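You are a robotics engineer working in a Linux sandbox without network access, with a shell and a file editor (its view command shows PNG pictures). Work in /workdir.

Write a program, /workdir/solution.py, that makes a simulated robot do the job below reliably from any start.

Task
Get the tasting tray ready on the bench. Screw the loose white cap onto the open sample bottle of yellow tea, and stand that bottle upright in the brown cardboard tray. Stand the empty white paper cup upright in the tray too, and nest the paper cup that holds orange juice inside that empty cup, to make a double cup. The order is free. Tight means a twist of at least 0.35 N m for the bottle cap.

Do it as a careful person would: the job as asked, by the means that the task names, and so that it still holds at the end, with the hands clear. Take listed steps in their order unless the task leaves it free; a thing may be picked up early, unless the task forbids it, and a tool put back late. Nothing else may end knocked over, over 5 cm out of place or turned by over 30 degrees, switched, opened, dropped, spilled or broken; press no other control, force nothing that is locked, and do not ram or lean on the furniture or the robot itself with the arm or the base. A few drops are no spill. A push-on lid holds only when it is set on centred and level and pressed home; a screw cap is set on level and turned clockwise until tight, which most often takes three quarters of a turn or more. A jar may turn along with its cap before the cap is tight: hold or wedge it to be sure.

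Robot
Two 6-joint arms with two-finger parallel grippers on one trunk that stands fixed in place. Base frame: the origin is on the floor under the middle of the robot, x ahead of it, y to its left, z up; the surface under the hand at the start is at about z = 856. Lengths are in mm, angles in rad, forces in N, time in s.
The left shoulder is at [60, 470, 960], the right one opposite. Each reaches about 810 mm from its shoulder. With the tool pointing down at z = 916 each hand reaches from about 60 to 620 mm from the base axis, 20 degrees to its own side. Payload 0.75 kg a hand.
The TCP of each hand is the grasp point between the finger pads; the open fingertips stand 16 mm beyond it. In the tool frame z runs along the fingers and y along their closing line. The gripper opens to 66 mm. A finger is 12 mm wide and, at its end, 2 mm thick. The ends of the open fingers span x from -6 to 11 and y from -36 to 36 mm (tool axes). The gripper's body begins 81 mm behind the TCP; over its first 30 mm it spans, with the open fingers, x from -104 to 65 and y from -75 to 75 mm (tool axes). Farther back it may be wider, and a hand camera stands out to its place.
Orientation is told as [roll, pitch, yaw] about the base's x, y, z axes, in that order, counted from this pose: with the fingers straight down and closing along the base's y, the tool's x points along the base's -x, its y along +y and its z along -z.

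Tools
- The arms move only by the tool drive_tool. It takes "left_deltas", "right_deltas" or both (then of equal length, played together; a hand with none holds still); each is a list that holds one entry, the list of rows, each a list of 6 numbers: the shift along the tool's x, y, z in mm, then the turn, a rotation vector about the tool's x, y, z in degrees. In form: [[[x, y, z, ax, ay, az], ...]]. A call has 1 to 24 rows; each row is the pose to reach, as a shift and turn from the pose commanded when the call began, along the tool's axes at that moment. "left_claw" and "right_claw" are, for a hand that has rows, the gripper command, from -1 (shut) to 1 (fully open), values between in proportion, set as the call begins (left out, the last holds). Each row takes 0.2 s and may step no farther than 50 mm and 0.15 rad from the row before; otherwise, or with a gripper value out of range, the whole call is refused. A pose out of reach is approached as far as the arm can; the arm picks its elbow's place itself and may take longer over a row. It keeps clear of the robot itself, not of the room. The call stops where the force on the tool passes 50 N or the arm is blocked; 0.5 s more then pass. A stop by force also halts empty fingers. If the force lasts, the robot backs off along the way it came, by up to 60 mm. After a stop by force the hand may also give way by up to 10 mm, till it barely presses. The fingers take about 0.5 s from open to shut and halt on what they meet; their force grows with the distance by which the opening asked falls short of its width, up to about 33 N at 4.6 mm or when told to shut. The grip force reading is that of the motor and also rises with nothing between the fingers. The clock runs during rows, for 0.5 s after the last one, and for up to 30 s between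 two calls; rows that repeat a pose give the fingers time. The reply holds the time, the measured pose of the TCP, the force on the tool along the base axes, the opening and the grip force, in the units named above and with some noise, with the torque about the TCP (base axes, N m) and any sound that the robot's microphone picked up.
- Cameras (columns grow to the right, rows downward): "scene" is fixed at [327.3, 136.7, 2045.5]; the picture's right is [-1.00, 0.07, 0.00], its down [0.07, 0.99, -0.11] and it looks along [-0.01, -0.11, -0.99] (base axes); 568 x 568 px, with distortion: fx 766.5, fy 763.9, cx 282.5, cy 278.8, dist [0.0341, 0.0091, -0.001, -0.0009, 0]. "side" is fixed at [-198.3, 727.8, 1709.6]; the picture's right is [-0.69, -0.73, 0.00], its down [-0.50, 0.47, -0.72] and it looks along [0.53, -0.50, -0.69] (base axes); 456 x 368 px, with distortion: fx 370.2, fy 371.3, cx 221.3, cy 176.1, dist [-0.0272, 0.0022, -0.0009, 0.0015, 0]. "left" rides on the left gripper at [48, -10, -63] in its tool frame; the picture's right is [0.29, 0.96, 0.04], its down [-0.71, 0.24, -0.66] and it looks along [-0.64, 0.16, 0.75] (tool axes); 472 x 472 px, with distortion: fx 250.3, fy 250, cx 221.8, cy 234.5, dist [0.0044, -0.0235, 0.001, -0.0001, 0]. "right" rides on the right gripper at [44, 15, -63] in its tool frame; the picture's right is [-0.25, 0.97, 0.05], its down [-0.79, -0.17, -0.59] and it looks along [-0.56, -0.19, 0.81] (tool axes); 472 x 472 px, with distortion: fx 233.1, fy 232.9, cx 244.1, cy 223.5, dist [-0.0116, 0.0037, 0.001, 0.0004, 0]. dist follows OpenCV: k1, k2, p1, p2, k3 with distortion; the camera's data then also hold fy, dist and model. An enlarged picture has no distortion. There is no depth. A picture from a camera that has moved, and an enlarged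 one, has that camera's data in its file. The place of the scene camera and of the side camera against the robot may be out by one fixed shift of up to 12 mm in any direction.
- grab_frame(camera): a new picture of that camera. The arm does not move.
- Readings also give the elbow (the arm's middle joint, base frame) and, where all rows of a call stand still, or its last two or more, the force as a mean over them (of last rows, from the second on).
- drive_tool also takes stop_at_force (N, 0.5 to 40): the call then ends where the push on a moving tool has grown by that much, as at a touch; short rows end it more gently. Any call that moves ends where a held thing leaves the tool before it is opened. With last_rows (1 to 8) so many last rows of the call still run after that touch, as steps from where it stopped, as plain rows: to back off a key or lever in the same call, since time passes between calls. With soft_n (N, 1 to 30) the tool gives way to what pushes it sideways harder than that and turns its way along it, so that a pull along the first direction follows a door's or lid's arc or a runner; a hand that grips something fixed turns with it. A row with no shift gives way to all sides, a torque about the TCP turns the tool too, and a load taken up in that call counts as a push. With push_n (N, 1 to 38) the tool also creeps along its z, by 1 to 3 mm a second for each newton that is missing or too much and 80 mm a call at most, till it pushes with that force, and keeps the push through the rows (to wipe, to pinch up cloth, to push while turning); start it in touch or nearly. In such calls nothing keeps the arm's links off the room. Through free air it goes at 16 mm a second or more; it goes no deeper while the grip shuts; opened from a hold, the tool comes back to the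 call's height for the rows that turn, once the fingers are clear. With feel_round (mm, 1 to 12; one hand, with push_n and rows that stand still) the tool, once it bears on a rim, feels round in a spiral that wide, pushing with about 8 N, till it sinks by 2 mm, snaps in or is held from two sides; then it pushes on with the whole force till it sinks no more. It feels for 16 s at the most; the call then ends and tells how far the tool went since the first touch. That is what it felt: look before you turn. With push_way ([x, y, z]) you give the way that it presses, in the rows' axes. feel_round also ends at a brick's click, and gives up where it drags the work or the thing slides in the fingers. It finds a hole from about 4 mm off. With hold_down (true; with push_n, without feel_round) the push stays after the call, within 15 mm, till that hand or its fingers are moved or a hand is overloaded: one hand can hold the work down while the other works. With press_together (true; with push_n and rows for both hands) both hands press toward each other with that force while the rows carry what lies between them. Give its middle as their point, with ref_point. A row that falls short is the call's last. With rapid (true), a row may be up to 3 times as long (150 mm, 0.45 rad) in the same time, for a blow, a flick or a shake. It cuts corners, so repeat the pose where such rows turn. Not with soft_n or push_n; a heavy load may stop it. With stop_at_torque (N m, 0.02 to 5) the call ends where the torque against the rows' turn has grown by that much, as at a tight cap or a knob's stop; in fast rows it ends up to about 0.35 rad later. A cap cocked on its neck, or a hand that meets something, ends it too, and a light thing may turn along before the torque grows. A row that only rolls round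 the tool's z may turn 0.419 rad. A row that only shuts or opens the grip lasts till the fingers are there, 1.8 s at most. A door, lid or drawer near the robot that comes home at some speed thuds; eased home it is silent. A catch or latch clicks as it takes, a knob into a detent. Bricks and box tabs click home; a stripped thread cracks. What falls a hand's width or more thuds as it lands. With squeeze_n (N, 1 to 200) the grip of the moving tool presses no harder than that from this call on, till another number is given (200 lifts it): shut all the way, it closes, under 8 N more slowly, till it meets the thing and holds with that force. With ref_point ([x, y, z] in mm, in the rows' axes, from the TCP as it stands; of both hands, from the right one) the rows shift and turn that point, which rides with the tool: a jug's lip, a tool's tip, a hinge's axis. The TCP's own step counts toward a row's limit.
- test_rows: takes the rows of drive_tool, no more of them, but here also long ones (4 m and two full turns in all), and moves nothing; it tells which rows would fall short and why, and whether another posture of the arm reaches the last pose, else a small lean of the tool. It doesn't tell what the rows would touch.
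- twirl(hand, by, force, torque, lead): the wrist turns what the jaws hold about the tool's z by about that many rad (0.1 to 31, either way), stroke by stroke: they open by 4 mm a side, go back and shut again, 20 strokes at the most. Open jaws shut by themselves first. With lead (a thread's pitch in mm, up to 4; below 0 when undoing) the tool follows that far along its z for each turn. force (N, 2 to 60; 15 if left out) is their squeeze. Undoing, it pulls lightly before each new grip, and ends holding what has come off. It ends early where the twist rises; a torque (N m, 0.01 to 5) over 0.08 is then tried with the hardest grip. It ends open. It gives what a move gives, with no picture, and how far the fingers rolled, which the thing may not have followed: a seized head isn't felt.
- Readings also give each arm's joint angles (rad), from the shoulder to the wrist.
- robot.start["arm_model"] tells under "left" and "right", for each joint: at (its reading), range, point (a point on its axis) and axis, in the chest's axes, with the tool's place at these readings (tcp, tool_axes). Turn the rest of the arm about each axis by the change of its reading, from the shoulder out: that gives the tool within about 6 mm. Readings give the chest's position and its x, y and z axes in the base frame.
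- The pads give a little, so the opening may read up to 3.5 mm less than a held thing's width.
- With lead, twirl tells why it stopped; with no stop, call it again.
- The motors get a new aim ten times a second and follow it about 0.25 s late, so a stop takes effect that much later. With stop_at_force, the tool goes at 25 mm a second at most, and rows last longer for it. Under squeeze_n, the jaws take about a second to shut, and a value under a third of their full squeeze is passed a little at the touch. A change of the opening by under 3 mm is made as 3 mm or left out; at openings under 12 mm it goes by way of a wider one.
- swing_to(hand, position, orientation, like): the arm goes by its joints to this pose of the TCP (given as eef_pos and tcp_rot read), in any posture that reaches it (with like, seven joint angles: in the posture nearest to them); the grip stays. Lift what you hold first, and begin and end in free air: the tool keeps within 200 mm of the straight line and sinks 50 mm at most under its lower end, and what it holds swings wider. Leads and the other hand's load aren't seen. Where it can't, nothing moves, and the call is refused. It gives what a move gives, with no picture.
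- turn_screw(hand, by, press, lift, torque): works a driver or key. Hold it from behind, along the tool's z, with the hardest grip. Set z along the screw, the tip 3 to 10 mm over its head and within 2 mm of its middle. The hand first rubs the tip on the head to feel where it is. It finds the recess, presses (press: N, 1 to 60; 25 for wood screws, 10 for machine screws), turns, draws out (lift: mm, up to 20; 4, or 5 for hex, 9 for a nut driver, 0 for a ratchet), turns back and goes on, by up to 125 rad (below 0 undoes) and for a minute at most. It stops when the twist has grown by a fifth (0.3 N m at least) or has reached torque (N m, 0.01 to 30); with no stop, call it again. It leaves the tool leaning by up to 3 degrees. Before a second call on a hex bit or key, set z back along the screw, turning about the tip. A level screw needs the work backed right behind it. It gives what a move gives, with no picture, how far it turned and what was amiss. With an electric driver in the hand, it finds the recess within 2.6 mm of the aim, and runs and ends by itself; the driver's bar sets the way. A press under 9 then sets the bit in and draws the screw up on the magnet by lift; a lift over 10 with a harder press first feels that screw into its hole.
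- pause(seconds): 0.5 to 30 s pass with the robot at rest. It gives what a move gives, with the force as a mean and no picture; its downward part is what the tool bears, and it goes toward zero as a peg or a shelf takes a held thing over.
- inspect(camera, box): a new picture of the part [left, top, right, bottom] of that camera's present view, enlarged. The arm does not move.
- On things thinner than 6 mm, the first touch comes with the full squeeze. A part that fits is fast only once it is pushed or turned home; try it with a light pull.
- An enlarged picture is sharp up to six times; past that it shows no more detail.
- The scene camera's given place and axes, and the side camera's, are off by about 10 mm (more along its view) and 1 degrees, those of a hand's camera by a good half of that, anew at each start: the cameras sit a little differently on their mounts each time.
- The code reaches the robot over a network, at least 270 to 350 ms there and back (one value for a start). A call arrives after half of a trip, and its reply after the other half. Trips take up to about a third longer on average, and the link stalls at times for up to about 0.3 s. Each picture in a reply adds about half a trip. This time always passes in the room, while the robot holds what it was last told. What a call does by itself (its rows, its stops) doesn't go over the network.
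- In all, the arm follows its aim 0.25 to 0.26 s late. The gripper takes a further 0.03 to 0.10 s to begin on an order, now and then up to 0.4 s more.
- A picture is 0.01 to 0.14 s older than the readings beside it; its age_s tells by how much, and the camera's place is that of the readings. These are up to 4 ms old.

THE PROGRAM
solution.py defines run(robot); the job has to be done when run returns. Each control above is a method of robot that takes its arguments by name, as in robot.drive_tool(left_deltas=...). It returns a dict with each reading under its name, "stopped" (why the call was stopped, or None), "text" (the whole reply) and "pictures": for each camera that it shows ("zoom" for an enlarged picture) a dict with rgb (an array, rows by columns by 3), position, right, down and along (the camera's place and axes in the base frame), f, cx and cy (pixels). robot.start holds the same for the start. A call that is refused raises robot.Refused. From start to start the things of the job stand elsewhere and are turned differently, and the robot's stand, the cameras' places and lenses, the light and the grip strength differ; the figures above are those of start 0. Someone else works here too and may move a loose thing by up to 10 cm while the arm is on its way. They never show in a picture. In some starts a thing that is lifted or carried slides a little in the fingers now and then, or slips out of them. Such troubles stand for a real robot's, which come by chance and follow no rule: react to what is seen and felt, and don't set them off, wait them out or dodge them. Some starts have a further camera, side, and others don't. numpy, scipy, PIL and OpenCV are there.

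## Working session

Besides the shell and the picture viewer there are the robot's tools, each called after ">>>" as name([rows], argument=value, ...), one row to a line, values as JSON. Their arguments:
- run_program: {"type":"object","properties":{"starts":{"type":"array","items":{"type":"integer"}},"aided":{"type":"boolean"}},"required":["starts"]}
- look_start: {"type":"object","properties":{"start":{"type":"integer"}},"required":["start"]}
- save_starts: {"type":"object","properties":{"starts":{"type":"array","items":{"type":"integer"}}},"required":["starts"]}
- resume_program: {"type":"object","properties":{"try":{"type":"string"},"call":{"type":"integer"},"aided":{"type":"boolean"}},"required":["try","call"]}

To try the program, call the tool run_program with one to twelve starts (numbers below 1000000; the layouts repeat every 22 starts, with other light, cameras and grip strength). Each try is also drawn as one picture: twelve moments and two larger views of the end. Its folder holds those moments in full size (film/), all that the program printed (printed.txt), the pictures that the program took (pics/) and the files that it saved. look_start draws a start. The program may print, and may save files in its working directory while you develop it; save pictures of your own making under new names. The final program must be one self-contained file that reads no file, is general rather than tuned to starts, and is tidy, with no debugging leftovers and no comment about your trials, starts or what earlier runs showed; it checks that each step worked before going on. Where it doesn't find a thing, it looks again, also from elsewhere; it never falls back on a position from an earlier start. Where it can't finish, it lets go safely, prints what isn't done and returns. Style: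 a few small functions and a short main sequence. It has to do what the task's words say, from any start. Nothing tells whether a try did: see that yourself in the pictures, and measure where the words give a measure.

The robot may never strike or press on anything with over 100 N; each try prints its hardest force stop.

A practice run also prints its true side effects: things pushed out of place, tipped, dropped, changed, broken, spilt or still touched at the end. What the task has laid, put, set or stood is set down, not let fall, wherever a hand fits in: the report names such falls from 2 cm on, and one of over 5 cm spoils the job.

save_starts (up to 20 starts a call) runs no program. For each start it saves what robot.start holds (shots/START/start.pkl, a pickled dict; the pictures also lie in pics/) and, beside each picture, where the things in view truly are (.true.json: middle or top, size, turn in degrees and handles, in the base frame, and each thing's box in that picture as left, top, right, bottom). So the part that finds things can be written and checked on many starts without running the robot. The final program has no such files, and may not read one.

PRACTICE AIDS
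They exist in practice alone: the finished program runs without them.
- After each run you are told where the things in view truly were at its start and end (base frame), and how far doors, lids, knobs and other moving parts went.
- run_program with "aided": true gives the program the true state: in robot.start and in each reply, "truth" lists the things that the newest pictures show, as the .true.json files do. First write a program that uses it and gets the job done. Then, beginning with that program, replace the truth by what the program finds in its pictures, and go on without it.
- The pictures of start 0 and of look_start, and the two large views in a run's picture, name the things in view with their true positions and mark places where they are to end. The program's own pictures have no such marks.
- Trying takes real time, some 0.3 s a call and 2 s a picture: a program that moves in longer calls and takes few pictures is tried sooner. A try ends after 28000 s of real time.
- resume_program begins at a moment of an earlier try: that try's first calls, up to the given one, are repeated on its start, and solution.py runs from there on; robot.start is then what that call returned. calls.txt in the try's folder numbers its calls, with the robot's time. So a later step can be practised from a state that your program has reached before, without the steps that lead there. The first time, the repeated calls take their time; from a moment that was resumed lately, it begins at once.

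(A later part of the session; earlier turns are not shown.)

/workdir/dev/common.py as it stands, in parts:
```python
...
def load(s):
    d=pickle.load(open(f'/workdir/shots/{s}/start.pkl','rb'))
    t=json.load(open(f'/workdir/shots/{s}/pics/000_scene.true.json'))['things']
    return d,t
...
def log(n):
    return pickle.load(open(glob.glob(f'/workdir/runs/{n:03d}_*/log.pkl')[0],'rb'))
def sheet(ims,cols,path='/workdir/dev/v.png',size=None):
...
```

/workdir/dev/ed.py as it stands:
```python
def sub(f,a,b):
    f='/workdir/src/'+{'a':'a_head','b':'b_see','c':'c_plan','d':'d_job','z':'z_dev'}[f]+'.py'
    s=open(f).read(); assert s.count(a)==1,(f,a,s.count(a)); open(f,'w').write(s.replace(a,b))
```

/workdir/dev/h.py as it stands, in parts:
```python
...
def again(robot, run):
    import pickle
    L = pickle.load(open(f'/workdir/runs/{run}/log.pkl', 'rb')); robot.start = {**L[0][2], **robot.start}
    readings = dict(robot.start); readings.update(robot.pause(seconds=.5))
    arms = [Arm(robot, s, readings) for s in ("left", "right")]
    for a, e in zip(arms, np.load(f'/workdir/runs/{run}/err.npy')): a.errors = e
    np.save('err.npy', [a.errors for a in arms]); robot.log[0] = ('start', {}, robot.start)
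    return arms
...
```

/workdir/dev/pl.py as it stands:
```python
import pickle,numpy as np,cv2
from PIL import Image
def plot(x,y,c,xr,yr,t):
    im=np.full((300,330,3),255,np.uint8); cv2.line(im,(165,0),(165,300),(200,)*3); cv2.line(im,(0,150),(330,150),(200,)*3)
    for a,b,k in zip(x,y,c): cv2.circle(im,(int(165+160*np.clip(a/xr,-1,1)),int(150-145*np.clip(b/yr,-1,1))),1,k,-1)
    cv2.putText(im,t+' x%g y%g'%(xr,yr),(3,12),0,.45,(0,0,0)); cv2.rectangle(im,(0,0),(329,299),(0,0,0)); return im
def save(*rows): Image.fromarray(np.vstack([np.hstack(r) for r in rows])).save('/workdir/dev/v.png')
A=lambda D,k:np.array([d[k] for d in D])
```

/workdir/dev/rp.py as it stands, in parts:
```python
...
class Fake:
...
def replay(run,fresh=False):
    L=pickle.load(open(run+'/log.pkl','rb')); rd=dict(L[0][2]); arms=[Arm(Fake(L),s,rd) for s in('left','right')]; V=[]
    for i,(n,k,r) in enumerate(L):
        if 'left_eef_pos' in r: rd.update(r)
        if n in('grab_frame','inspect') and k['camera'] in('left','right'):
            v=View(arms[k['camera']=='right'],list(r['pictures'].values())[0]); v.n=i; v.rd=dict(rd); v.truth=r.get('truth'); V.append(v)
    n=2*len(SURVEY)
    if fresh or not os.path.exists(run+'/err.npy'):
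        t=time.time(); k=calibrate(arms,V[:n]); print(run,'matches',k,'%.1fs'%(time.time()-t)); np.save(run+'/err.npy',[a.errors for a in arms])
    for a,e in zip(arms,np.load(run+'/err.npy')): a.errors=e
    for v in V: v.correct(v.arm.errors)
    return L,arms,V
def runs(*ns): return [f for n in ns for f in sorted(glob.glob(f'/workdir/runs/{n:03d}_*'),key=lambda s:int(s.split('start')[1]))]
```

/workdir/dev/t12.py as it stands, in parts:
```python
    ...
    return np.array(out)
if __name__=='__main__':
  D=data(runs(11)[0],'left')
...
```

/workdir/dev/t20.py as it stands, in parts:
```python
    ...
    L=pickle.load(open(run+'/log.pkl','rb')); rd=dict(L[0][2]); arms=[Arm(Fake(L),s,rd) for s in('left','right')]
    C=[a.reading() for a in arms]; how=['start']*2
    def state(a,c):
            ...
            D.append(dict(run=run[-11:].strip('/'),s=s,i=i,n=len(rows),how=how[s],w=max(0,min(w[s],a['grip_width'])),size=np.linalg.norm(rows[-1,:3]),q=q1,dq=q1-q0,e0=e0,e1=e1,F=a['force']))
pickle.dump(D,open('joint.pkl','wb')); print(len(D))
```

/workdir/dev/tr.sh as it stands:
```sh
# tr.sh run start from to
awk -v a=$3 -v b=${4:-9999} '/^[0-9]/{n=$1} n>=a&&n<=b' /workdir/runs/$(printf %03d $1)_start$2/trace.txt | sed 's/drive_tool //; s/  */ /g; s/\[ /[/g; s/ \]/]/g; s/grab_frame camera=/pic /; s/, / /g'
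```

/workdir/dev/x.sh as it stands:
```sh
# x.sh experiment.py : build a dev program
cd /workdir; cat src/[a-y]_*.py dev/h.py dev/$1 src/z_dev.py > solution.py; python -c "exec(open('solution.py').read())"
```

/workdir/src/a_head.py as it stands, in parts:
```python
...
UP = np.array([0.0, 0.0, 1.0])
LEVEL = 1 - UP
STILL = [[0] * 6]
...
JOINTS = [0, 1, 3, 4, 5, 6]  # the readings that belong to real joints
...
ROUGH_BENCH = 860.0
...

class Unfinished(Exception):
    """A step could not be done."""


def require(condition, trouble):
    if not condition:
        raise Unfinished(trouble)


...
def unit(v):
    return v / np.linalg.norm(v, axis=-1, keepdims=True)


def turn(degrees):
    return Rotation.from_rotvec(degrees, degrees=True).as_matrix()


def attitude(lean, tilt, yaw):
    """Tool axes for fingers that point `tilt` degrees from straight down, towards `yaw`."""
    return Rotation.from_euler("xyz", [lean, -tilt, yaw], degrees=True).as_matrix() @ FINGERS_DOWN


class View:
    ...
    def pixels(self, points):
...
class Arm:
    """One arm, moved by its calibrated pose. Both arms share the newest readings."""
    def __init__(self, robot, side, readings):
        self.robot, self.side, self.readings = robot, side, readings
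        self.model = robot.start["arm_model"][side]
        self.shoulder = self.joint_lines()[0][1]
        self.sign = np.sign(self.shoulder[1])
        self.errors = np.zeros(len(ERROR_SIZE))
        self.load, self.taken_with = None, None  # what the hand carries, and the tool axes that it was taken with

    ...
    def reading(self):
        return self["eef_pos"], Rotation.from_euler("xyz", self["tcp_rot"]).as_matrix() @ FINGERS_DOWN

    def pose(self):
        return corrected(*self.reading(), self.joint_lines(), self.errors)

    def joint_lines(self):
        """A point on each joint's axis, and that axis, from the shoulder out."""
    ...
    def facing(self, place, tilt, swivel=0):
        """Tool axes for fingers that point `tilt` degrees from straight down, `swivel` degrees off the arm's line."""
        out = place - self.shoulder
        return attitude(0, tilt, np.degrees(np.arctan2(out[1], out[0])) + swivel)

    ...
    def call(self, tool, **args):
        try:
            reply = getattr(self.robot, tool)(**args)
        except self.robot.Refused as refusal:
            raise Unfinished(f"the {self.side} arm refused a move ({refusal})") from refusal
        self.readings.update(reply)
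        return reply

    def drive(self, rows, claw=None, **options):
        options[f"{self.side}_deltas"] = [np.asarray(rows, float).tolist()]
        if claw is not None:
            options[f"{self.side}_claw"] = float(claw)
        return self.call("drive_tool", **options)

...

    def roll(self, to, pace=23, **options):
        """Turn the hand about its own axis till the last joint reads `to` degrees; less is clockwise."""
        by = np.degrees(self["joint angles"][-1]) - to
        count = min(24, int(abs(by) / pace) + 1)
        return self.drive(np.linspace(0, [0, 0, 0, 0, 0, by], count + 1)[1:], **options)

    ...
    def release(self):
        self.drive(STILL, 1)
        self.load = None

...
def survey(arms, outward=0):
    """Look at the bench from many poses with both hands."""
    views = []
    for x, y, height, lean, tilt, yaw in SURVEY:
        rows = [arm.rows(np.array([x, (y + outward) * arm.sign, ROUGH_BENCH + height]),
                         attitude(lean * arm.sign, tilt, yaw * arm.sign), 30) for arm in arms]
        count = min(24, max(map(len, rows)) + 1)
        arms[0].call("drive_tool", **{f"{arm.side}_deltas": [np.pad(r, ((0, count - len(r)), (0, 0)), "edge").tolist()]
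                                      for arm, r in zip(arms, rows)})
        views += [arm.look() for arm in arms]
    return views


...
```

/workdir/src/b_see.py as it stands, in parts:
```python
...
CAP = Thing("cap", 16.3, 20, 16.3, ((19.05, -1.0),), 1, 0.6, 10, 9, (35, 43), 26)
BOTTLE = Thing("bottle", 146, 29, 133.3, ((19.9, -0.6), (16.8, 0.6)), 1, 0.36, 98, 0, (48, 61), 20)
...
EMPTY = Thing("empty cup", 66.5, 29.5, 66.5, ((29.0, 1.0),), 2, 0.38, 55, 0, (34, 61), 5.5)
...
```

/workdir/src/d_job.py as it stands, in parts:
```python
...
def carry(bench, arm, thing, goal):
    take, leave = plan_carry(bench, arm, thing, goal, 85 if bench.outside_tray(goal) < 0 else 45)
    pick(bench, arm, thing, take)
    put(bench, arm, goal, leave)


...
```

View /workdir/dev/v.png

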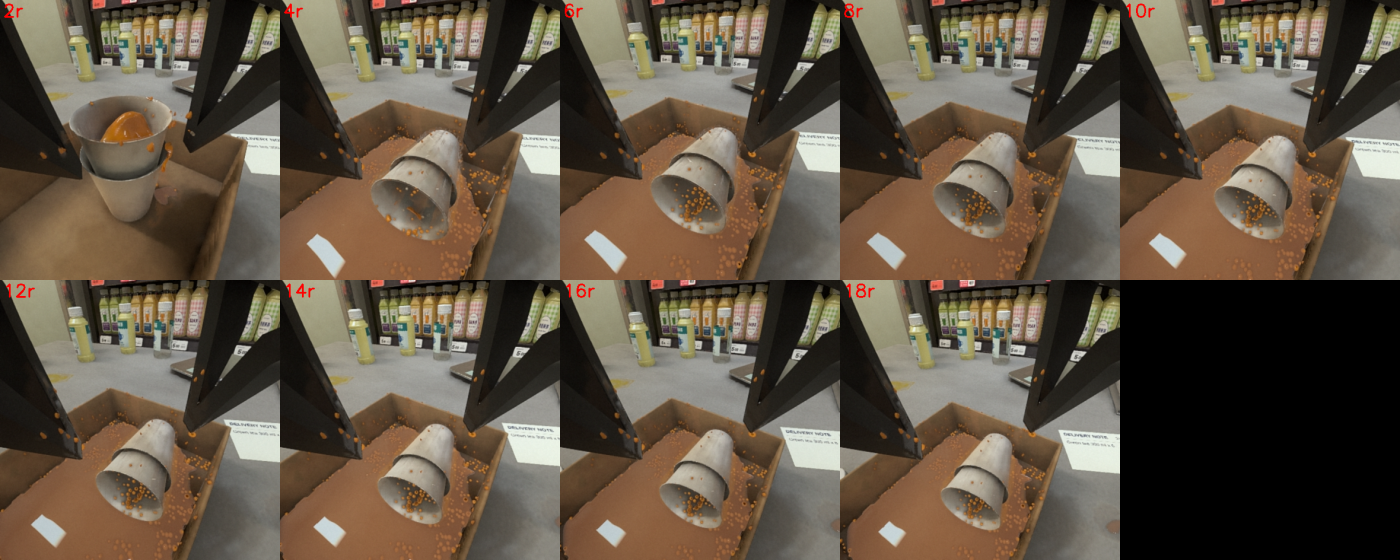

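```bash
cd /workdir/dev; sed -i "s/C=\[a.reading() for a in arms\]; how/C=[(a.reading()[0]+np.array([0,.6,.25,0,.15,0])@np.cross(a.joint_lines()[1],a.reading()[0]-a.joint_lines()[0])*(np.pi-a['joint angles'][[1,3,5]].sum()),FINGERS_DOWN) for a in arms]; how/" t20.py && python t20.py && cat > t21.py <<'E'
from pl import *
D0=pickle.load(open('joint.pkl','rb')); R=[]
D=[d for d in D0 if d['w']>62 and d['how'] in('start','swing')]; col=[(220,0,0) if d['s'] else (0,0,220) for d in D]
R.append([plot(A(D,'dq')[:,j]*1000,A(D,'e1')[:,j]*1000,col,150,y,'lag~dq j%d'%j) for j,y in((0,10),(1,70),(2,30),(4,15))])
D=[d for d in D0 if d['size']<100 and d['how'] in('start','swing')]
row=[]
for j,y in((0,10),(1,70),(2,30),(4,15)):
    S=[d for d in D if abs(d['dq'][j])>.003]; names=sorted({d['run'] for d in D})
    row.append(plot([names.index(d['run'])-5.8+.4*d['s']+.3*np.random.rand() for d in S],A(S,'e1')[:,j]*1000,[((0,160,0) if d['w']<62 else (220,0,0) if d['dq'][j]>0 else (0,0,220)) for d in S],6,y,'by run j%d'%j))
R.append(row); row=[]
for j,y in((1,70),(2,30),(3,10),(5,10)):
    S=[d for d in D if abs(d['dq'][j])>.003]
    row.append(plot(A(S,'q')[:,1]-.6,A(S,'e1')[:,j]*1000,[((0,160,0) if d['w']<62 else (220,0,0) if d['dq'][j]>0 else (0,0,220)) for d in S],1,y,'by q1 j%d'%j))
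R.append(row)
save(*R)
E
python t21.py
```

```text
3035
```

View /workdir/dev/v.png

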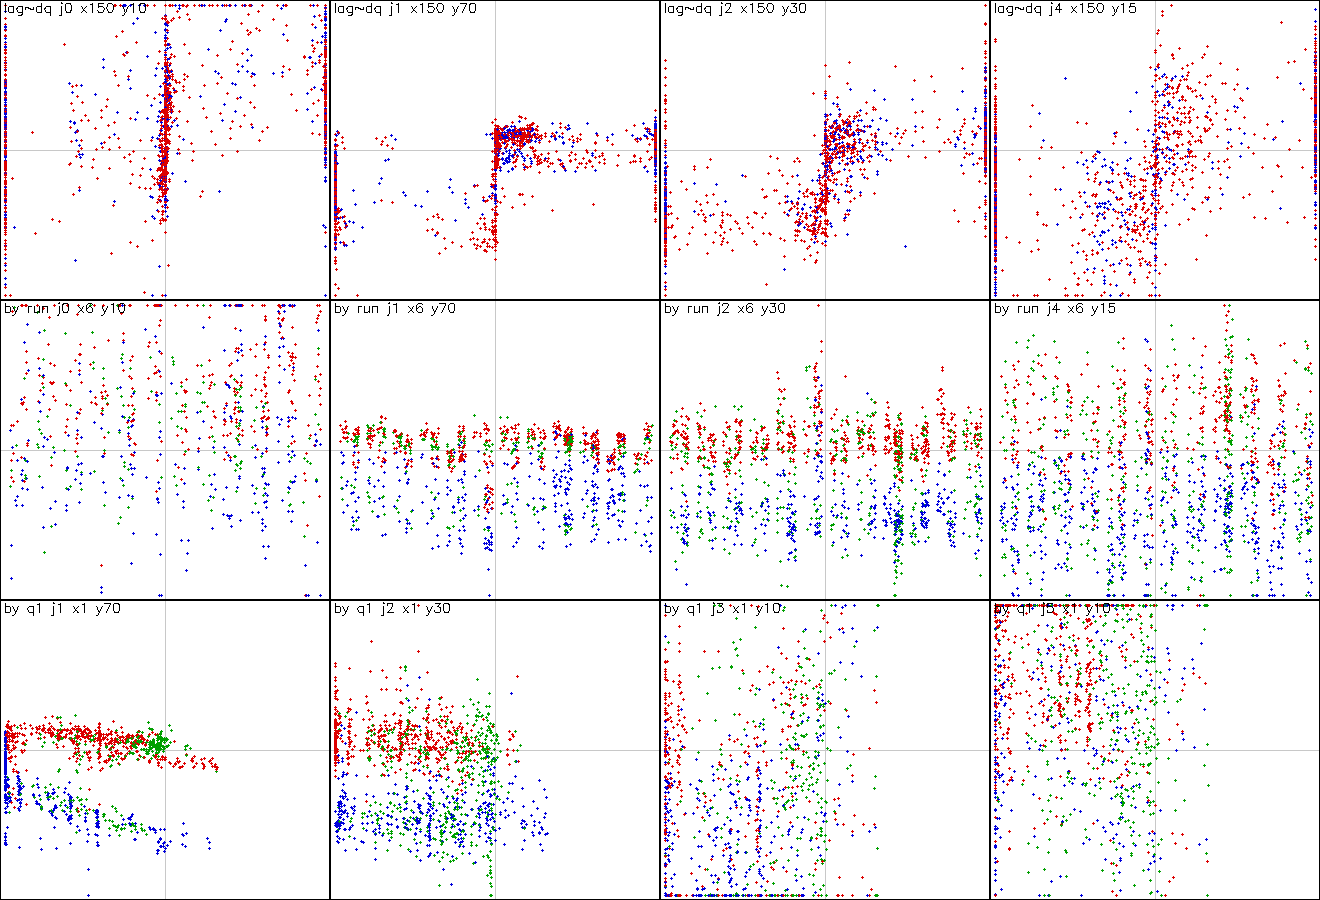

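```bash
cd /workdir/dev && cat > t22.py <<'E'
from rp import *
S=[]
for run in runs(19,21):
    L=pickle.load(open(run+'/log.pkl','rb')); rd=dict(L[0][2]); arms=[Arm(Fake(L),s,rd) for s in('left','right')]; seq=[[],[]]
    def state(a):
        (p,R),(pts,lines)=a.reading(),a.joint_lines(); J=np.c_[np.cross(lines,p-pts),np.degrees(lines)].T
        return a['joint angles'][JOINTS],J,R,np.linalg.norm((pts[2]-pts[1])[:2])*np.sign(a['joint angles'][1]),np.linalg.norm((pts[4]-pts[1])[:2])
    for i,(n,k,r) in enumerate(L[1:],1):
        if 'left_eef_pos' not in r: continue
        b=[state(a) for a in arms]; rd.update(r)
        for s,a in enumerate(arms):
            if a.side+'_deltas' not in k: continue
            rows=np.array(k[a.side+'_deltas'][0]); q0,J0,R0,e0,w0=b[s]; q1,J1,R1,e1,w1=state(a); tw=(rows[-1].reshape(2,3)@R0.T).ravel()
            seq[s].append(dict(dq=(q1-q0)*1e3,dc=np.linalg.solve((J0+J1)/2,tw)*1e3,end=np.linalg.solve(J1,tw)*1e3,J=J1,elbow=e1,wrist=w1,
                ok=np.linalg.norm(rows[-1,:3])<70 and np.linalg.norm(rows[-1,3:])<6 and not r['stopped'] and 'push_n' not in k and np.linalg.norm(a['force'])<24 and abs(q1[4])>.3 and np.abs(rows).max()>0))
    S+=seq
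def sim(x):
    out=[];rev=[]
    for seq in S:
        s=np.zeros(6)
        for d in seq:
            h=np.abs([x[0],x[1]+x[6]*d['wrist']/100+x[7]*d['elbow']/100,x[2],x[3],x[4],x[5]])/2+1e-6
            t=s*h+d['dc']; pred=t-np.clip(t,-h,h)
            if d['ok']: out.append(np.r_[d['dq']-pred,(d['J']@(d['dq']-pred))[:3]/1e3]); rev.append(s*d['dc']<-4)
            s=np.where(np.abs(d['dq'])>1.5,np.sign(d['end']),np.clip(t/h,-1,1))
    return np.array(out),np.array(rev)
for free in ([0,1,2,3,4,5,6,7],[0,1,2,3,4,5,6],[0,2,3,4,5,6]):
    def full(y): x=np.zeros(8); x[free]=y; return x
    y=least_squares(lambda y:sim(full(y))[0][:,:6].ravel(),np.array([3,5,15,3,7,3,8,1.])[free],loss='soft_l1',diff_step=.02,max_nfev=8).x
    o,r=sim(full(y)); print(full(y),'p50',np.percentile(abs(o),50,0),'p90',np.percentile(abs(o),90,0),'rev p90',[np.percentile(o[r[:,j],j],[10,50,90]) for j in(1,2,4)])
o,r=sim(np.zeros(8)); print(np.percentile(abs(o),90,0))
E
python t22.py
```

```text
[ 5.2 14.8 15.5  4.1  9.8  5.6  5.6  1.9] p50 [0.8 1.4 2.3 1.5 2.2 2.  0.5 0.5 0.8] p90 [3.  5.3 8.1 6.9 7.6 8.7 1.5 1.5 3.3] rev p90 [array([-4.8,  0. ,  6.3]), array([-8.2,  0. ,  7.5]), array([-6.9,  0. ,  6.3])]
[ 5.1  9.4 15.5  4.1  9.8  5.6  7.5  0. ] p50 [0.8 1.4 2.3 1.5 2.2 2.  0.5 0.5 0.8] p90 [3.  5.3 8.1 6.9 7.6 8.7 1.5 1.5 3.3] rev p90 [array([-4.7,  0. ,  6.1]), array([-8.2,  0. ,  7.5]), array([-6.9,  0. ,  6.3])]
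[ 5.1  0.  15.5  4.1  9.8  5.6 10.   0. ] p50 [0.8 1.4 2.3 1.5 2.2 2.  0.5 0.5 0.8] p90 [3.  5.4 8.1 6.9 7.6 8.7 1.5 1.5 3.4] rev p90 [array([-7.2,  0. ,  6.2]), array([-8.2,  0. ,  7.5]), array([-6.9,  0. ,  6.3])]
[ 4.5 23.3 15.5  7.3 11.9  9.7  2.6  2.6  8.2]
```

```bash
cd /workdir/dev && python - <<'E'
from ed import sub
s=open('/workdir/src/a_head.py').read()
a=s[s.index('    def drive(self'):s.index('    def roll(self')]
sub('a',a,'''    def effects(self):
        """How each joint shifts (mm) and turns (deg) the tool, per rad."""
        points, lines = self.joint_lines()
        return np.c_[np.cross(lines, self["eef_pos"] - points), np.degrees(lines)].T

    def in_joints(self, step):
        return np.linalg.lstsq(self.effects(), step, rcond=0.003)[0]

    def play(self):
        """Half of the turn that each joint has to be told before it reverses. The shoulder's grows with the reach."""
        reach = np.linalg.norm((self.joint_lines()[0][4] - self.shoulder) * LEVEL)
        return np.array([4, 8 + 0.065 * reach, 12, 3, 7, 4]) / 2000

    def step_to(self, place, axes):
        here, now = self.pose()
        return np.r_[place - here, Rotation.from_matrix(axes @ now.T).as_rotvec(degrees=True)]

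    def rows(self, step, pace):
        """Rows that take up the joints' play and ease along a straight step, at about `pace` mm a row."""
        count = int(np.ceil(max(np.linalg.norm(step[:3]) / pace, np.linalg.norm(step[3:]) / 5.5, 2)))
        along = np.arange(1, min(count, 24) + 1)[:, None] / min(count, 24)
        turns = self.in_joints(step)
        take_up = self.effects() @ ((np.sign(turns) - self.pull) * self.play() * (np.abs(turns) > 0.001))
        steps = take_up + step * along ** 2 * (3 - 2 * along) * min(1, 24 / count)
        return (steps.reshape(-1, 3) @ self.reading()[1]).reshape(-1, 6)

    def drive(self, rows, claw=None, **options):
        options[f"{self.side}_deltas"] = [np.asarray(rows, float).tolist()]
        if claw is not None:
            options[f"{self.side}_claw"] = float(claw)
        before, told = self["joint angles"], (np.reshape(rows[-1], (2, 3)) @ self.reading()[1].T).ravel()
        reply = self.call("drive_tool", **options)
        turned, told = (self["joint angles"] - before)[JOINTS], self.in_joints(told)
        self.pull = np.where(np.abs(turned) > 0.0025, np.sign(told), np.clip(self.pull + told / self.play(), -1, 1))
        return reply

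    def move(self, place, axes, pace=25):
        for _ in range(4):
            rows = self.rows(self.step_to(place, axes), pace)
            stopped = self.drive(rows)["stopped"]
            require(not stopped, f"the {self.side} hand was held up ({stopped})")
            if len(rows) < 24:
                break
        require(np.linalg.norm(self.pose()[0] - place) < 45, f"the {self.side} hand could not reach its goal")

    def nudge(self, place, axes, slack=(0.8, 0.8, 1.5)):
        """Take up what the soft joints have left of a move."""
        for _ in range(6):
            step = self.step_to(place, axes)
            if (np.abs(step[:3]) < slack).all():
                break
            step[np.abs(step) < np.r_[np.multiply(slack, 0.5), 1, 1, 1]] = 0
            if MODE:
                effects, weights = np.delete(self.effects(), 1, 1), np.repeat([1, 0.3], 3)
                step = effects @ np.linalg.lstsq(effects * weights[:, None], step * weights, rcond=0.01)[0]
            self.drive(self.rows(step, 3))

    def approach(self, place, axes, stops, way=-UP, slack=(0.8, 0.8, 1.5)):
        """Ease the last stretch along `way`, getting back on the line at `stops` mm before the end."""
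        for short in stops:
            self.move(place - short * way, axes, 6)
            self.nudge(place - way * ((place - self.pose()[0]) @ way), axes, (1.5, 1.5, 3))
        self.move(place, axes, 3)
        self.nudge(place, axes, slack)

    def lift(self, height):
        place, axes = self.pose()
        self.move(place + height * UP, axes, 8)

''')
sub('a',"        self.load, self.taken_with","        self.pull = np.zeros(6)  # where each motor stands in its joint's play, from -1 to 1\n        self.load, self.taken_with")
sub('a','''        rows = [arm.rows(np.array([x, (y + outward) * arm.sign, ROUGH_BENCH + height]),
                         attitude(lean * arm.sign, tilt, yaw * arm.sign), 30) for arm in arms]''','''        rows = [arm.rows(arm.step_to(np.array([x, (y + outward) * arm.sign, ROUGH_BENCH + height]),
                                     attitude(lean * arm.sign, tilt, yaw * arm.sign)), 28) for arm in arms]''')
sub('a','class Unfinished','MODE = 0\nclass Unfinished')
E
cat > e9.py <<'E'
def run(robot):
    global MODE
    arms=again(robot,'021_start24'); left,right=arms
    for MODE in (0,1):
      out=[]
      for xy,h,tilt in (((330,-330),70,15),((400,-300),60,35),((470,-260),90,40),((520,-200),100,45),((300,-250),60,30)):
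        p=np.r_[xy,870+h]; R=right.facing(p,tilt); right.move(p+70*UP,R); n=len(robot.log)
        right.approach(p,R,(38,22,8)); e=right.step_to(p,R); k=len(robot.log)-n
        right.lift(30); f=right.step_to(p+30*UP,R)-e
        print(MODE,k,e,'lift',f)
    p0,R=left.pose()
    def z():
        r=robot.grab_frame(camera='left'); t=[x for x in r['truth'] if x['name']=='tea sample bottle'][0]; return t['foot_top_z'][0],t['tilt']
    for dz,sq in ((-14,20),)*5:
        p=p0+dz*UP; left.move(p,R,3); left.nudge(p,R)
        left.drive(STILL*4,-1,squeeze_n=sq); z0=z()[0]; h0=left.pose()[0][2]; out=[]
        for k in range(8):
            left.lift(10); a=z(); h=left.pose()[0][2]-h0; out.append('%.0f:%.0f^%d'%(h,a[0]-z0,a[1]))
            if h-(a[0]-z0)>20: break
        print(' '.join(out))
        left.move(p+(h-(a[0]-z0))*UP,R,5); left.release()
E
sh x.sh e9.py
```

```text
(no output)
```

>>> resume_program(try="021_start24", call=112, aided=true)

```text
start 24: the program ran to its end; ended at 438 s after 188 calls; force stops 0; side effects: none; picture: runs/025_start24/film.png
truly, at the start (base frame, mm): tea sample bottle middle [436.0, 252.0, 942.0], turned 58.0 degrees; delivery tray top [462.0, -33.0, 873.0], turned 5.0 degrees; paper tasting cup middle [387.0, -298.0, 902.0], turned 57.0 degrees; paper tasting cup middle [537.0, -237.0, 902.0], turned -86.0 degrees; bottle cap middle [348.0, 79.0, 877.0], turned -79.0 degrees; cardboard delivery tray middle [462.0, -33.0, 897.0], turned 5.0 degrees; stationery drawer middle [384.0, 87.0, 743.0], slid to 0.0 (shut 0.0, open 330.0); delivery card middle [607.0, -181.0, 869.0], turned -88.0 degrees; spares drawer middle [403.0, -306.0, 743.0], slid to 0.0 (shut 0.0, open 330.0)
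truly, at the end (base frame, mm): tea sample bottle middle [462.0, 227.0, 942.0], turned 138.0 degrees; delivery tray top [462.0, -33.0, 873.0], turned 5.0 degrees; paper tasting cup middle [487.0, -55.0, 906.0], turned -144.0 degrees; paper tasting cup middle [487.0, -55.0, 931.0], turned 68.0 degrees; bottle cap middle [348.0, 79.0, 877.0], turned -79.0 degrees; spares drawer middle [403.0, -306.0, 743.0], slid to 0.0 (shut 0.0, open 330.0); cardboard delivery tray middle [462.0, -33.0, 897.0], turned 5.0 degrees; stationery drawer middle [384.0, 87.0, 743.0], slid to 0.0 (shut 0.0, open 330.0); oolong tea bottle middle [632.0, 509.0, 970.0], turned -87.0 degrees; tag drawer middle [365.0, 479.0, 743.0], slid to 0.0 (shut 0.0, open 330.0); delivery card middle [607.0, -181.0, 869.0], turned -88.0 degrees; green tea bottle middle [789.0, 279.0, 942.0], turned 82.0 degrees; bottle cap middle [789.0, 279.0, 1010.0], turned 82.0 degrees; sponge middle [605.0, -418.0, 885.0]; orange juice bottle middle [588.0, 607.0, 968.0], turned -97.0 degrees; green tea bottle middle [824.0, 198.0, 942.0], turned -146.0 degrees
truly, parts that move: stationery drawer slides from 0 (shut) to 330 (open) mm: 0 at the start, 0 to 0 on the way, 0 at the end; spares drawer slides from 0 (shut) to 330 (open) mm: 0 at the start, 0 to 0 on the way, 0 at the end; kitchen scale tare button slides from 0 (shut) to 2 (open) mm: -0 at the start, -0 to -0 on the way, -0 at the end; power button slides from 0 (shut) to 3 (open) mm: -0 at the start, -0 to -0 on the way, -0 at the end; print button slides from 0 (shut) to 3 (open) mm: -0 at the start, -0 to -0 on the way, -0 at the end; tag drawer slides from 0 (shut) to 330 (open) mm: 0 at the start, 0 to 0 on the way, 0 at the end
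0 4 [-0.3 -0.3  0.2 -0.2  0.1 -0.3] lift [ 0.8  1.1  4.8  0.2 -0.5  0.6]
0 5 [-0.1 -0.7  0.3  0.  -0.1 -0.2] lift [-0.7  0.7  4.7  0.3 -0.7  0.4]
0 9 [-0.1  0.2  0.  -0.1  0.2 -0. ] lift [-0.8 -0.4  5.9  0.2 -0.5  0. ]
0 12 [-0.5 -1.6 -1.3  0.   0.2  0.1] lift [-0.4 -0.9  5.9  0.1 -0.6 -0. ]
0 5 [-0.3  0.2  0.1  0.1 -0.1 -0.1] lift [-0.5 -0.1  3.8  0.5 -0.5  0.1]
1 6 [-0.6 -0.2  0.4 -0.2  0.3 -0.3] lift [ 0.4  0.2  3.   0.3 -1.1  0.3]
1 6 [-0.2 -0.4  0.5 -0.2 -0.   0. ] lift [ 0.8  1.4  4.7  0.  -0.4 -0.3]
1 8 [ 0.  -0.3  0.8 -0.5  0.4  0.1] lift [ 0.4 -0.9  4.7  0.1 -0.3  0.2]
1 7 [ 0.4 -0.5 -0.3 -0.1  0.1 -0.4] lift [-0.5  0.8  5.   0.5 -0.4  0.3]
1 7 [ 0.7  0.3  0.8  0.  -0.   0.1] lift [-0.6 -0.2  1.4 -0.1 -0.1  0. ]
3:4^0 13:12^1 23:22^1 33:33^0 43:43^0 53:53^0 63:62^1 73:72^1
3:2^1 12:11^1 21:21^1 32:31^1 40:40^1 51:51^1 61:60^1 72:71^1
17:17^1 27:27^1 37:36^1 47:47^1 56:56^1 66:66^1 77:76^1 87:87^1
4:3^1 13:14^1 23:23^1 32:32^1 42:42^1 53:52^1 62:62^1 72:71^1
22:1^1
```

```bash
cd /workdir && sh dev/tr.sh 25 24 88 190 | grep -A2 -B2 "claw" | grep -v "^--\|# move\|# nudge\|pic" | cut -c1-150 | tail -32; sh dev/tr.sh 25 24 184 190 | cut -c1-200
```

```text
93 326.6 left 2x[-1.6 -0.7 -1.9 -0.1 -0.1 0.] -> [436.6 250.6 950.1] F[-14.4 8.1 -4.2] Tz-0.01 w65.9 g0.0
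94 328.6 squeeze_n=20 left 4x[0. 0. 0. 0. 0. 0.] left_claw=-1.0 -> [436.5 250.3 950.1] F[-12.6 6.5 -0.1] Tz-0.02 w55.1 g18.5
 T bottle [437 253 942] yaw 58.0 tilt 0 foot 869.0
112 346.6 left 15x[15.6 0.7 74.4 0.1 -2.7 -0.9] -> [438.7 250.6 965.8] F[6.5 -4.5 2.3] Tz0.03 w55.1 g18.4
113 347.9 left 1x[0. 0. 0. 0. 0. 0.] left_claw=1.0 -> [438.5 250.6 965.5] F[8.6 -4.2 2.6] Tz0.05 w65.9 g0.1
114 350.0 left 6x[6.1 -3.5 14.1 0.1 1.6 1.1] -> [437.5 249.4 958.5] F[3.7 -1.7 8.2] Tz0.0 w65.9 g0.0
115 351.4 left 3x[4. 1.1 7.6 0.7 -0.4 -0.5] -> [436.1 249.9 951.0] F[2.4 -2.5 7.0] Tz-0.01 w65.9 g0.0
116 353.6 squeeze_n=20 left 4x[0. 0. 0. 0. 0. 0.] left_claw=-1.0 -> [436.4 250.8 949.4] F[-2.2 1.5 4.7] Tz0.01 w54.4 g17.4
 T bottle [443 249 942] yaw 59.0 tilt 0 foot 869.0
134 372.1 left 15x[17.9 -1.7 86.5 -1.1 2.6 -0.2] -> [441.1 247.5 955.4] F[2.5 -0.4 4.3] Tz0.02 w54.0 g18.8
135 374.1 left 1x[0. 0. 0. 0. 0. 0.] left_claw=1.0 -> [440.9 248.5 954.9] F[-4.1 2.8 -2.4] Tz-0.02 w65.9 g0.1
136 375.6 left 3x[1.5 0.9 -10.8 0.4 -1.6 0.] -> [438.4 248.3 952.8] F[16.2 -9.5 1.3] Tz0.0 w65.9 g0.1
137 376.8 left 2x[5.1 0.5 1.9 -0. 1.1 0.] -> [435.7 250.4 950.5] F[14.0 -7.7 -1.4] Tz0.02 w65.9 g0.0
138 379.1 squeeze_n=20 left 4x[0. 0. 0. 0. 0. 0.] left_claw=-1.0 -> [435.8 251.1 950.2] F[14.7 -9.4 0.3] Tz-0.03 w50.8 g17.3
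 T bottle [447 247 942] yaw 60.0 tilt 0 foot 869.0
156 397.6 left 18x[24.1 -3.8 102.4 -0.2 3. -0.1] -> [441.4 247.6 955.2] F[1.4 -2.6 4.4] Tz-0.03 w50.0 g17.8
157 399.7 left 1x[0. 0. 0. 0. 0. 0.] left_claw=1.0 -> [441.3 248.8 955.1] F[-3.4 2.4 -2.5] Tz-0.01 w65.9 g0.0
158 401.1 left 3x[1.7 -1.3 -10.7 0.4 -1.5 0.9] -> [438.9 248.2 952.3] F[15.9 -8.7 0.0] Tz-0.01 w65.9 g0.1
160 403.5 left 2x[-2.4 2.6 0.3 -0. -0.8 -0.2] -> [436.0 251.0 950.4] F[10.9 -6.9 -0.2] Tz0.0 w65.9 g0.2
161 405.5 squeeze_n=20 left 4x[0. 0. 0. 0. 0. 0.] left_claw=-1.0 -> [436.6 250.5 950.7] F[7.6 -6.0 -0.9] Tz0.03 w52.6 g18.5
 T bottle [448 246 942] yaw 111.0 tilt 0 foot 869.0
179 423.4 left 15x[18.6 -3.6 87.9 -0.4 1.4 -0.3] -> [441.3 248.3 957.1] F[3.3 -1.3 4.5] Tz-0.02 w52.6 g18.8
180 425.1 left 1x[0. 0. 0. 0. 0. 0.] left_claw=1.0 -> [440.1 248.8 956.3] F[1.8 -1.1 1.3] Tz0.02 w65.9 g0.1
181 426.6 left 3x[1.9 -0.5 -9.2 0.1 -1.6 0.6] -> [438.2 248.6 951.8] F[16.2 -8.1 0.6] Tz0.05 w65.9 g0.0
182 427.9 left 2x[4.5 0.4 0.9 -0. 1.1 -0.] -> [436.0 249.9 950.5] F[15.3 -9.0 -1.8] Tz0.03 w65.9 g0.0
183 431.8 squeeze_n=20 left 4x[0. 0. 0. 0. 0. 0.] left_claw=-1.0 -> [433.4 251.2 950.8] F[6.0 -3.4 -4.0] Tz0.01 w0.0 g22.3
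 T bottle [466 235 943] yaw 118.0 tilt 2 foot 868.0
187 435.3 left 2x[2.2 1.6 15.9 0.1 3.1 -0.8] -> [436.9 250.6 973.4] F[-14.5 8.1 -4.2] Tz-0.02 w0.0 g22.9
188 437.6 left 1x[0. 0. 0. 0. 0. 0.] left_claw=1.0 -> [437.0 250.5 973.0] F[-4.8 2.6 -2.0] Tz-0.01 w65.9 g0.1
184 pic left
 T bottle [466 235 943] yaw 118.0 tilt 2 foot 868.0
185 433.4 left 2x[-10. 0.9 -26.4 -0. -2.4 -0.1] -> [434.3 250.8 972.8] F[-0.3 0.2 -9.8] Tz-0.04 w0.0 g22.5
 # move err [0.8 -0.4 11.9] q [-0. 1. 0.]
186 pic left
 T bottle [464 234 943] yaw 118.0 tilt 1 foot 869.0
187 435.3 left 2x[2.2 1.6 15.9 0.1 3.1 -0.8] -> [436.9 250.6 973.4] F[-14.5 8.1 -4.2] Tz-0.02 w0.0 g22.9
 # move err [0.6 0.1 2.4] q [-0. 1. 0.]
188 437.6 left 1x[0. 0. 0. 0. 0. 0.] left_claw=1.0 -> [437.0 250.5 973.0] F[-4.8 2.6 -2.0] Tz-0.01 w65.9 g0.1
```

```bash
cd /workdir/dev && python - <<'E'
from ed import sub
sub('a','MODE = 0\n','')
sub('a','''            if MODE:
                effects, weights = np.delete(self.effects(), 1, 1), np.repeat([1, 0.3], 3)
                step = effects @ np.linalg.lstsq(effects * weights[:, None], step * weights, rcond=0.01)[0]
            self.drive(self.rows(step, 3))''','''            effects, weights = np.delete(self.effects(), 1, 1), np.repeat([1, 0.3], 3)
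            self.drive(self.rows(effects @ np.linalg.lstsq(effects * weights[:, None], step * weights, rcond=0.01)[0], 3))''')
sub('a','''"""Take up what the soft joints have left of a move."""''','''"""Take up what the soft joints have left of a move. The shoulder sticks most, so the wrist leans instead."""''')
sub('a','8 + 0.065 * reach','10 + 0.072 * reach')
E
cat > e9.py <<'E'
def run(robot):
    arms=again(robot,'021_start24'); left,right=arms
    p0,R=left.pose()
    def z():
        r=robot.grab_frame(camera='left'); t=[x for x in r['truth'] if x['name']=='tea sample bottle'][0]; return t['foot_top_z'][0],t['tilt'],np.array(t['centre'])*LEVEL
    c0=z()[2]
    for dz,steps in ((-14,[30]),(0,[10,10,10]),(0,[30]),(0,[30]),(-14,[30]),(0,[30]),(0,[30]),(0,[10,10,10]),(0,[30]),(0,[30]))*2:
        p=p0+dz*UP+z()[2]-c0; left.move(p,R,3); left.nudge(p,R)
        left.drive(STILL*4,-1,squeeze_n=20); z0=869; h0=left.pose()[0][2]; out=[]
        for k in steps:
            left.lift(k); a=z(); h=left.pose()[0][2]-h0; out.append('%.0f:%.0f^%d'%(h,a[0]-z0,a[1]))
            if h-(a[0]-z0)>20: break
        print(dz,' '.join(out),left['grip_width'],end=' | ')
        left.move(p+(h-(a[0]-z0))*UP,R,5); left.release()
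E
sh x.sh e9.py
```

```text
(no output)
```

>>> resume_program(try="021_start24", call=112, aided=true)

```text
start 24: the program ran to its end; ended at 432 s after 190 calls; force stops 0; side effects: none; picture: runs/026_start24/film.png
truly, at the start (base frame, mm): tea sample bottle middle [436.0, 252.0, 942.0], turned 58.0 degrees; delivery tray top [462.0, -33.0, 873.0], turned 5.0 degrees; paper tasting cup middle [387.0, -298.0, 902.0], turned 57.0 degrees; paper tasting cup middle [537.0, -237.0, 902.0], turned -86.0 degrees; bottle cap middle [348.0, 79.0, 877.0], turned -79.0 degrees; cardboard delivery tray middle [462.0, -33.0, 897.0], turned 5.0 degrees; stationery drawer middle [384.0, 87.0, 743.0], slid to 0.0 (shut 0.0, open 330.0); delivery card middle [607.0, -181.0, 869.0], turned -88.0 degrees; spares drawer middle [403.0, -306.0, 743.0], slid to 0.0 (shut 0.0, open 330.0)
truly, at the end (base frame, mm): tea sample bottle middle [518.0, 235.0, 942.0], turned 44.0 degrees; delivery tray top [462.0, -33.0, 873.0], turned 5.0 degrees; paper tasting cup middle [487.0, -55.0, 906.0], turned -144.0 degrees; paper tasting cup middle [487.0, -55.0, 931.0], turned 68.0 degrees; bottle cap middle [348.0, 79.0, 877.0], turned -79.0 degrees; green tea bottle middle [789.0, 279.0, 942.0], turned 82.0 degrees; cardboard delivery tray middle [462.0, -33.0, 897.0], turned 5.0 degrees; oolong tea bottle middle [632.0, 509.0, 970.0], turned -87.0 degrees; stationery drawer middle [384.0, 87.0, 743.0], slid to 0.0 (shut 0.0, open 330.0); green tea bottle middle [824.0, 198.0, 942.0], turned -146.0 degrees; bottle cap middle [824.0, 198.0, 1010.0], turned -146.0 degrees; green tea bottle middle [827.0, 408.0, 942.0], turned 88.0 degrees; orange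 juice bottle middle [588.0, 607.0, 968.0], turned -97.0 degrees; kitchen scale tare button middle [705.0, -95.0, 888.0], slid to -0.0 (shut 0.0, open 2.0); empty tea bottle middle [871.0, 72.0, 942.0], turned -81.0 degrees; spares drawer middle [403.0, -306.0, 743.0], slid to 0.0 (shut 0.0, open 330.0)
truly, parts that move: stationery drawer slides from 0 (shut) to 330 (open) mm: 0 at the start, 0 to 0 on the way, 0 at the end; spares drawer slides from 0 (shut) to 330 (open) mm: 0 at the start, 0 to 0 on the way, 0 at the end; kitchen scale tare button slides from 0 (shut) to 2 (open) mm: -0 at the start, -0 to -0 on the way, -0 at the end
-14 26:24^0 55.1 | 0 6:6^0 15:15^1 25:25^1 55.1 | 0 21:21^1 55.1 | 0 24:23^1 55.1 | -14 23:22^1 54.7 | 0 22:21^1 55.1 | 0 25:23^1 54.7 | 0 7:6^1 16:15^1 26:25^1 54.7 | 0 27:26^1 54.7 | 0 25:25^0 53.6 | -14 24:24^1 53.3 | 0 2:2^1 10:10^1 21:20^1 53.3 | 0 26:26^0 53.3 | 0 25:25^1 53.3 | -14 24:23^1 52.9 | 0 24:24^1 53.3 | 0 24:23^1 52.9 | 0 9:9^0 15:15^1 26:26^1 53.3 | 0 24:24^1 52.9 | 0 25:26^0 52.9 |
```

```bash
cd /workdir/dev; cat > t23.py <<'E'
from rp import *
def edges(view):
    grey = cv2.GaussianBlur(np.log(view.rgb.min(2) + np.float32(20)), (0, 0), 1.5)
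    dy, dx = np.gradient(grey)
    clear = cv2.erode(np.uint8(view.rgb.max(2) > 0.42 * np.percentile(view.rgb.min(2), 75)), np.ones((9, 9)))
    return np.complex64(((dx + 1j * dy) * clear) ** 2 / (dx ** 2 + dy ** 2 + 0.01 ** 2))
def sample(field, pixels):
    x, y = np.moveaxis(np.clip(pixels + 0.5, 0, len(field) - 1).astype(int), -1, 0)
    return field[y, x]
def slide(thing, a, pa, b, pb, dof):
    out = turn(np.arange(0, 360, 4)[:, None] * UP)[:, 0]
    grip = pa[0] + thing.ahead * pa[1][:, 2]
    out = out[out @ (a.place - grip) > 0.5*thing.radius] if 0 else out
    h = np.arange(-2, thing.height + 2, 0.7)[:, None, None]
    taper = 0.13 if 'cup' in thing.name else 0
    skin = (out * (thing.radius + 1.5 - taper * (thing.height - h)) + (h - thing.hold) * UP)
    facing = ((unit(a.place - grip - skin) * out).sum(2) > -0.1) | (h[..., 0] > thing.height - 2)
    skin = skin[facing]
    ref = sample(edges(a), a.pixels(grip + skin)); keep = np.argsort(-np.abs(ref))[:1200:2]; skin, ref = skin[keep], ref[keep]
    cur = edges(b); carry = pb[1] @ pa[1].T; grip2 = pb[0] + thing.ahead * pb[1][:, 2]; best=[]
    drops = np.arange(-4, 36, 1.0); fw = np.cross(pa[1][:, 1], UP)
    for piv in (np.arange(-16, 17, 2) if dof>1 else [0]):
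      for f in (np.arange(-6,7,2) if dof>2 else [0]):
        pts = (skin @ turn(piv * pa[1][:, 1]).T + f*fw - drops[:, None, None] * UP) @ carry.T + grip2
        s = (sample(cur, b.pixels(pts)) @ ref.conj()).real / (np.abs(ref) ** 2).sum()
        best.append((round(float(s.max()),2), int(drops[s.argmax()]), int(piv), int(f)))
        if piv==0 and f==0: zero=s[4]
    return max(best,key=lambda b:b[0]-.002*abs(b[2])-.004*abs(b[3])), zero
if __name__=='__main__':
  for run in runs(21):
    L,arms,V=replay(run); print(run[-7:],end=''); first=None
    for v in V:
        a=v.arm; a.readings.update(v.rd); v.pose=a.pose()
        k=L[v.n-1][1]
        if 'squeeze_n' in k and a.side+'_deltas' in k and L[v.n-2][0]=='grab_frame':
            first=v; thing={5.5:EMPTY,20:BOTTLE,26:CAP}[k['squeeze_n']]; print('\n ',thing.name[-3:],end=''); continue
        if first is None or first.arm is not a: continue
        if a['grip_width']>62 or 'push_n' in k: first=None; continue
        r,z=slide(thing,first,first.pose,v,v.pose,2); print(f' {v.n}:{r[1]},{r[2]}({r[0]*10:.0f}/{z*10:.0f})',end='')
    print()
E
time python t23.py
```

```text
start22
  cup 54:9,-12(4/2) 58:10,-14(4/2) 63:1,2(4/4)
  cup 90:8,-14(4/3) 95:3,-12(4/1) 97:6,8(4/1) 109:24,-14(3/0)
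  tle 130:-1,0(8/5) 134:0,0(6/6) 139:-1,0(6/5)
  cap 157:-3,-14(5/5) 159:0,2(3/2) 173:-4,-12(5/3) 175:-3,-12(6/3) 178:6,-14(5/3) 181:-2,-10(3/2) 190:-4,-12(5/4) 196:0,0(7/7)
  cap 248:1,-2(4/4) 250:-3,14(3/3) 266:-1,0(2/2) 268:-4,-16(4/2) 271:3,-16(4/4) 281:17,-14(6/4)
  tle 325:-1,0(7/6) 329:1,0(6/5) 339:5,4(5/1)
start24
  cup 55:1,-8(3/1) 59:8,-10(4/1) 64:3,-4(3/2)
  cup 83:1,-12(3/1) 87:1,-14(4/1) 89:0,-16(4/2) 95:17,-6(2/-0)
  tle 117:32,-4(4/3) 119:35,2(4/1) 126:6,8(5/2)
  cap 144:1,0(5/5) 148:2,4(3/2) 166:35,4(3/2) 168:35,-8(4/3) 171:32,-14(4/1) 176:16,-16(5/3)
  tle
  tle 280:0,0(6/6)
start26
  cup 46:2,-6(3/3) 50:5,-6(4/3) 55:-1,-2(5/5)
  cup 74:0,-2(4/3) 78:34,12(4/3) 80:1,0(5/5) 84:9,0(3/1)
  cap 106:0,0(5/5) 108:1,2(2/2) 113:0,0(3/3)
  tle 138:-1,0(9/8) 140:-1,0(8/8) 145:0,0(8/8)
  cap 162:0,0(5/5) 164:-3,-16(4/3) 181:35,0(3/2) 183:-4,-16(4/2) 186:28,-14(4/1) 191:14,-16(4/2)
  tle 233:-1,0(7/6) 237:1,0(6/5) 243:0,0(6/6)
start27
  cup 49:0,-8(4/2) 53:0,-8(4/2) 58:-3,-16(3/1)
  cup 82:6,-6(4/4) 86:35,16(3/2) 88:35,6(4/3) 93:32,-6(5/3)
  cap 115:0,0(4/4) 118:-1,2(2/2) 123:0,2(4/4)
  tle 141:0,0(8/8) 143:0,0(7/7) 148:0,0(8/8)
  cap 165:-4,-16(4/3) 167:-4,16(3/2) 185:35,0(4/1) 187:35,-12(5/1) 190:35,-8(5/1) 194:13,-14(5/3)
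  tle 235:-1,0(6/6) 240:0,0(4/4) 245:0,-2(4/3)
start35
  cup 48:-1,-2(2/2) 52:-2,-4(2/2) 58:34,-10(2/1)
  cup 84:-1,0(3/3) 88:7,-6(3/2) 90:2,0(3/3) 97:8,-8(4/3) 103:-1,0(4/3)
  cup 157:6,-16(3/1) 161:-4,0(3/2) 163:0,4(2/2) 172:4,-10(3/2) 177:0,0(5/5)
  cup 230:3,-10(3/2) 235:-4,-6(3/1) 237:2,0(2/1) 245:-2,-8(3/2) 250:-1,-4(5/4)
  cup 309:0,-4(3/2) 313:0,0(3/3) 315:0,0(3/3) 321:1,-8(3/2) 326:-1,-2(4/4)
  cup 379:-3,-2(2/1) 383:-2,-4(2/2) 385:-2,-4(3/2) 393:0,2(2/1) 398:0,0(5/5)
  cup 450:-4,-2(2/1) 454:-4,-4(2/1) 456:-4,-2(2/1) 464:-1,0(2/2) 469:3,-2(4/3)
start38
  cup 97:8,-10(3/2) 101:12,-16(4/2) 106:1,0(3/2)
  cup 134:1,-4(3/3) 139:0,0(4/4) 141:2,-4(3/3) 145:30,2(2/1)
  tle 168:0,0(7/7) 172:0,0(6/6) 177:0,0(6/6)
  cap 194:-2,-16(6/4) 196:-4,-16(4/3) 212:22,-14(4/2) 214:-4,-16(5/3) 217:-4,-16(5/3) 227:5,-16(5/3)
  tle 282:-1,0(6/5) 286:2,0(4/3) 291:4,2(3/3)
start41
  cup 87:3,-4(5/4) 92:4,-4(5/4) 97:-1,0(4/4)
  cup 115:2,-6(5/3) 120:1,-6(4/2) 122:1,-6(5/3) 126:4,-14(3/2)
start43
  cup 49:-3,-8(4/1) 53:-3,-2(4/3) 59:-2,-8(5/2)
  cup 87:-2,-6(3/1) 92:-1,-8(4/1) 94:-3,-8(3/1) 108:35,-8(2/0)
  tle 129:0,0(7/7) 132:2,0(4/4) 137:1,0(5/5)
  cap 154:-2,2(7/5) 156:-2,-16(4/3) 174:-2,-2(4/4) 176:-4,-16(6/4) 179:31,-10(4/2) 183:4,-16(5/3)
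  tle 230:-1,0(7/6) 234:8,-2(5/3) 244:4,2(5/4)
real	0m11.549s
user	0m20.998s
sys	0m0.656s
```

```bash
cd /workdir/dev && cat > t24.py <<'E'
from rp import *
ims=[]
for st,ns in ((22,(51,54,58,63)),(22,(85,90,97,109)),(27,(79,82,88,93)),(43,(82,87,94,108)),(27,(162,165,185,190))):
    L=pickle.load(open(f'/workdir/runs/021_start{st}/log.pkl','rb'))
    for n in ns:
        im=list(L[n][2]['pictures'].values())[0]['rgb'][60:400,50:420].copy(); cv2.putText(im,f'{st}:{n}',(3,18),0,.6,(255,0,0),2); ims.append(im)
sheet(ims,4,size=290)
E
python t24.py
```

```text
(no output)
```

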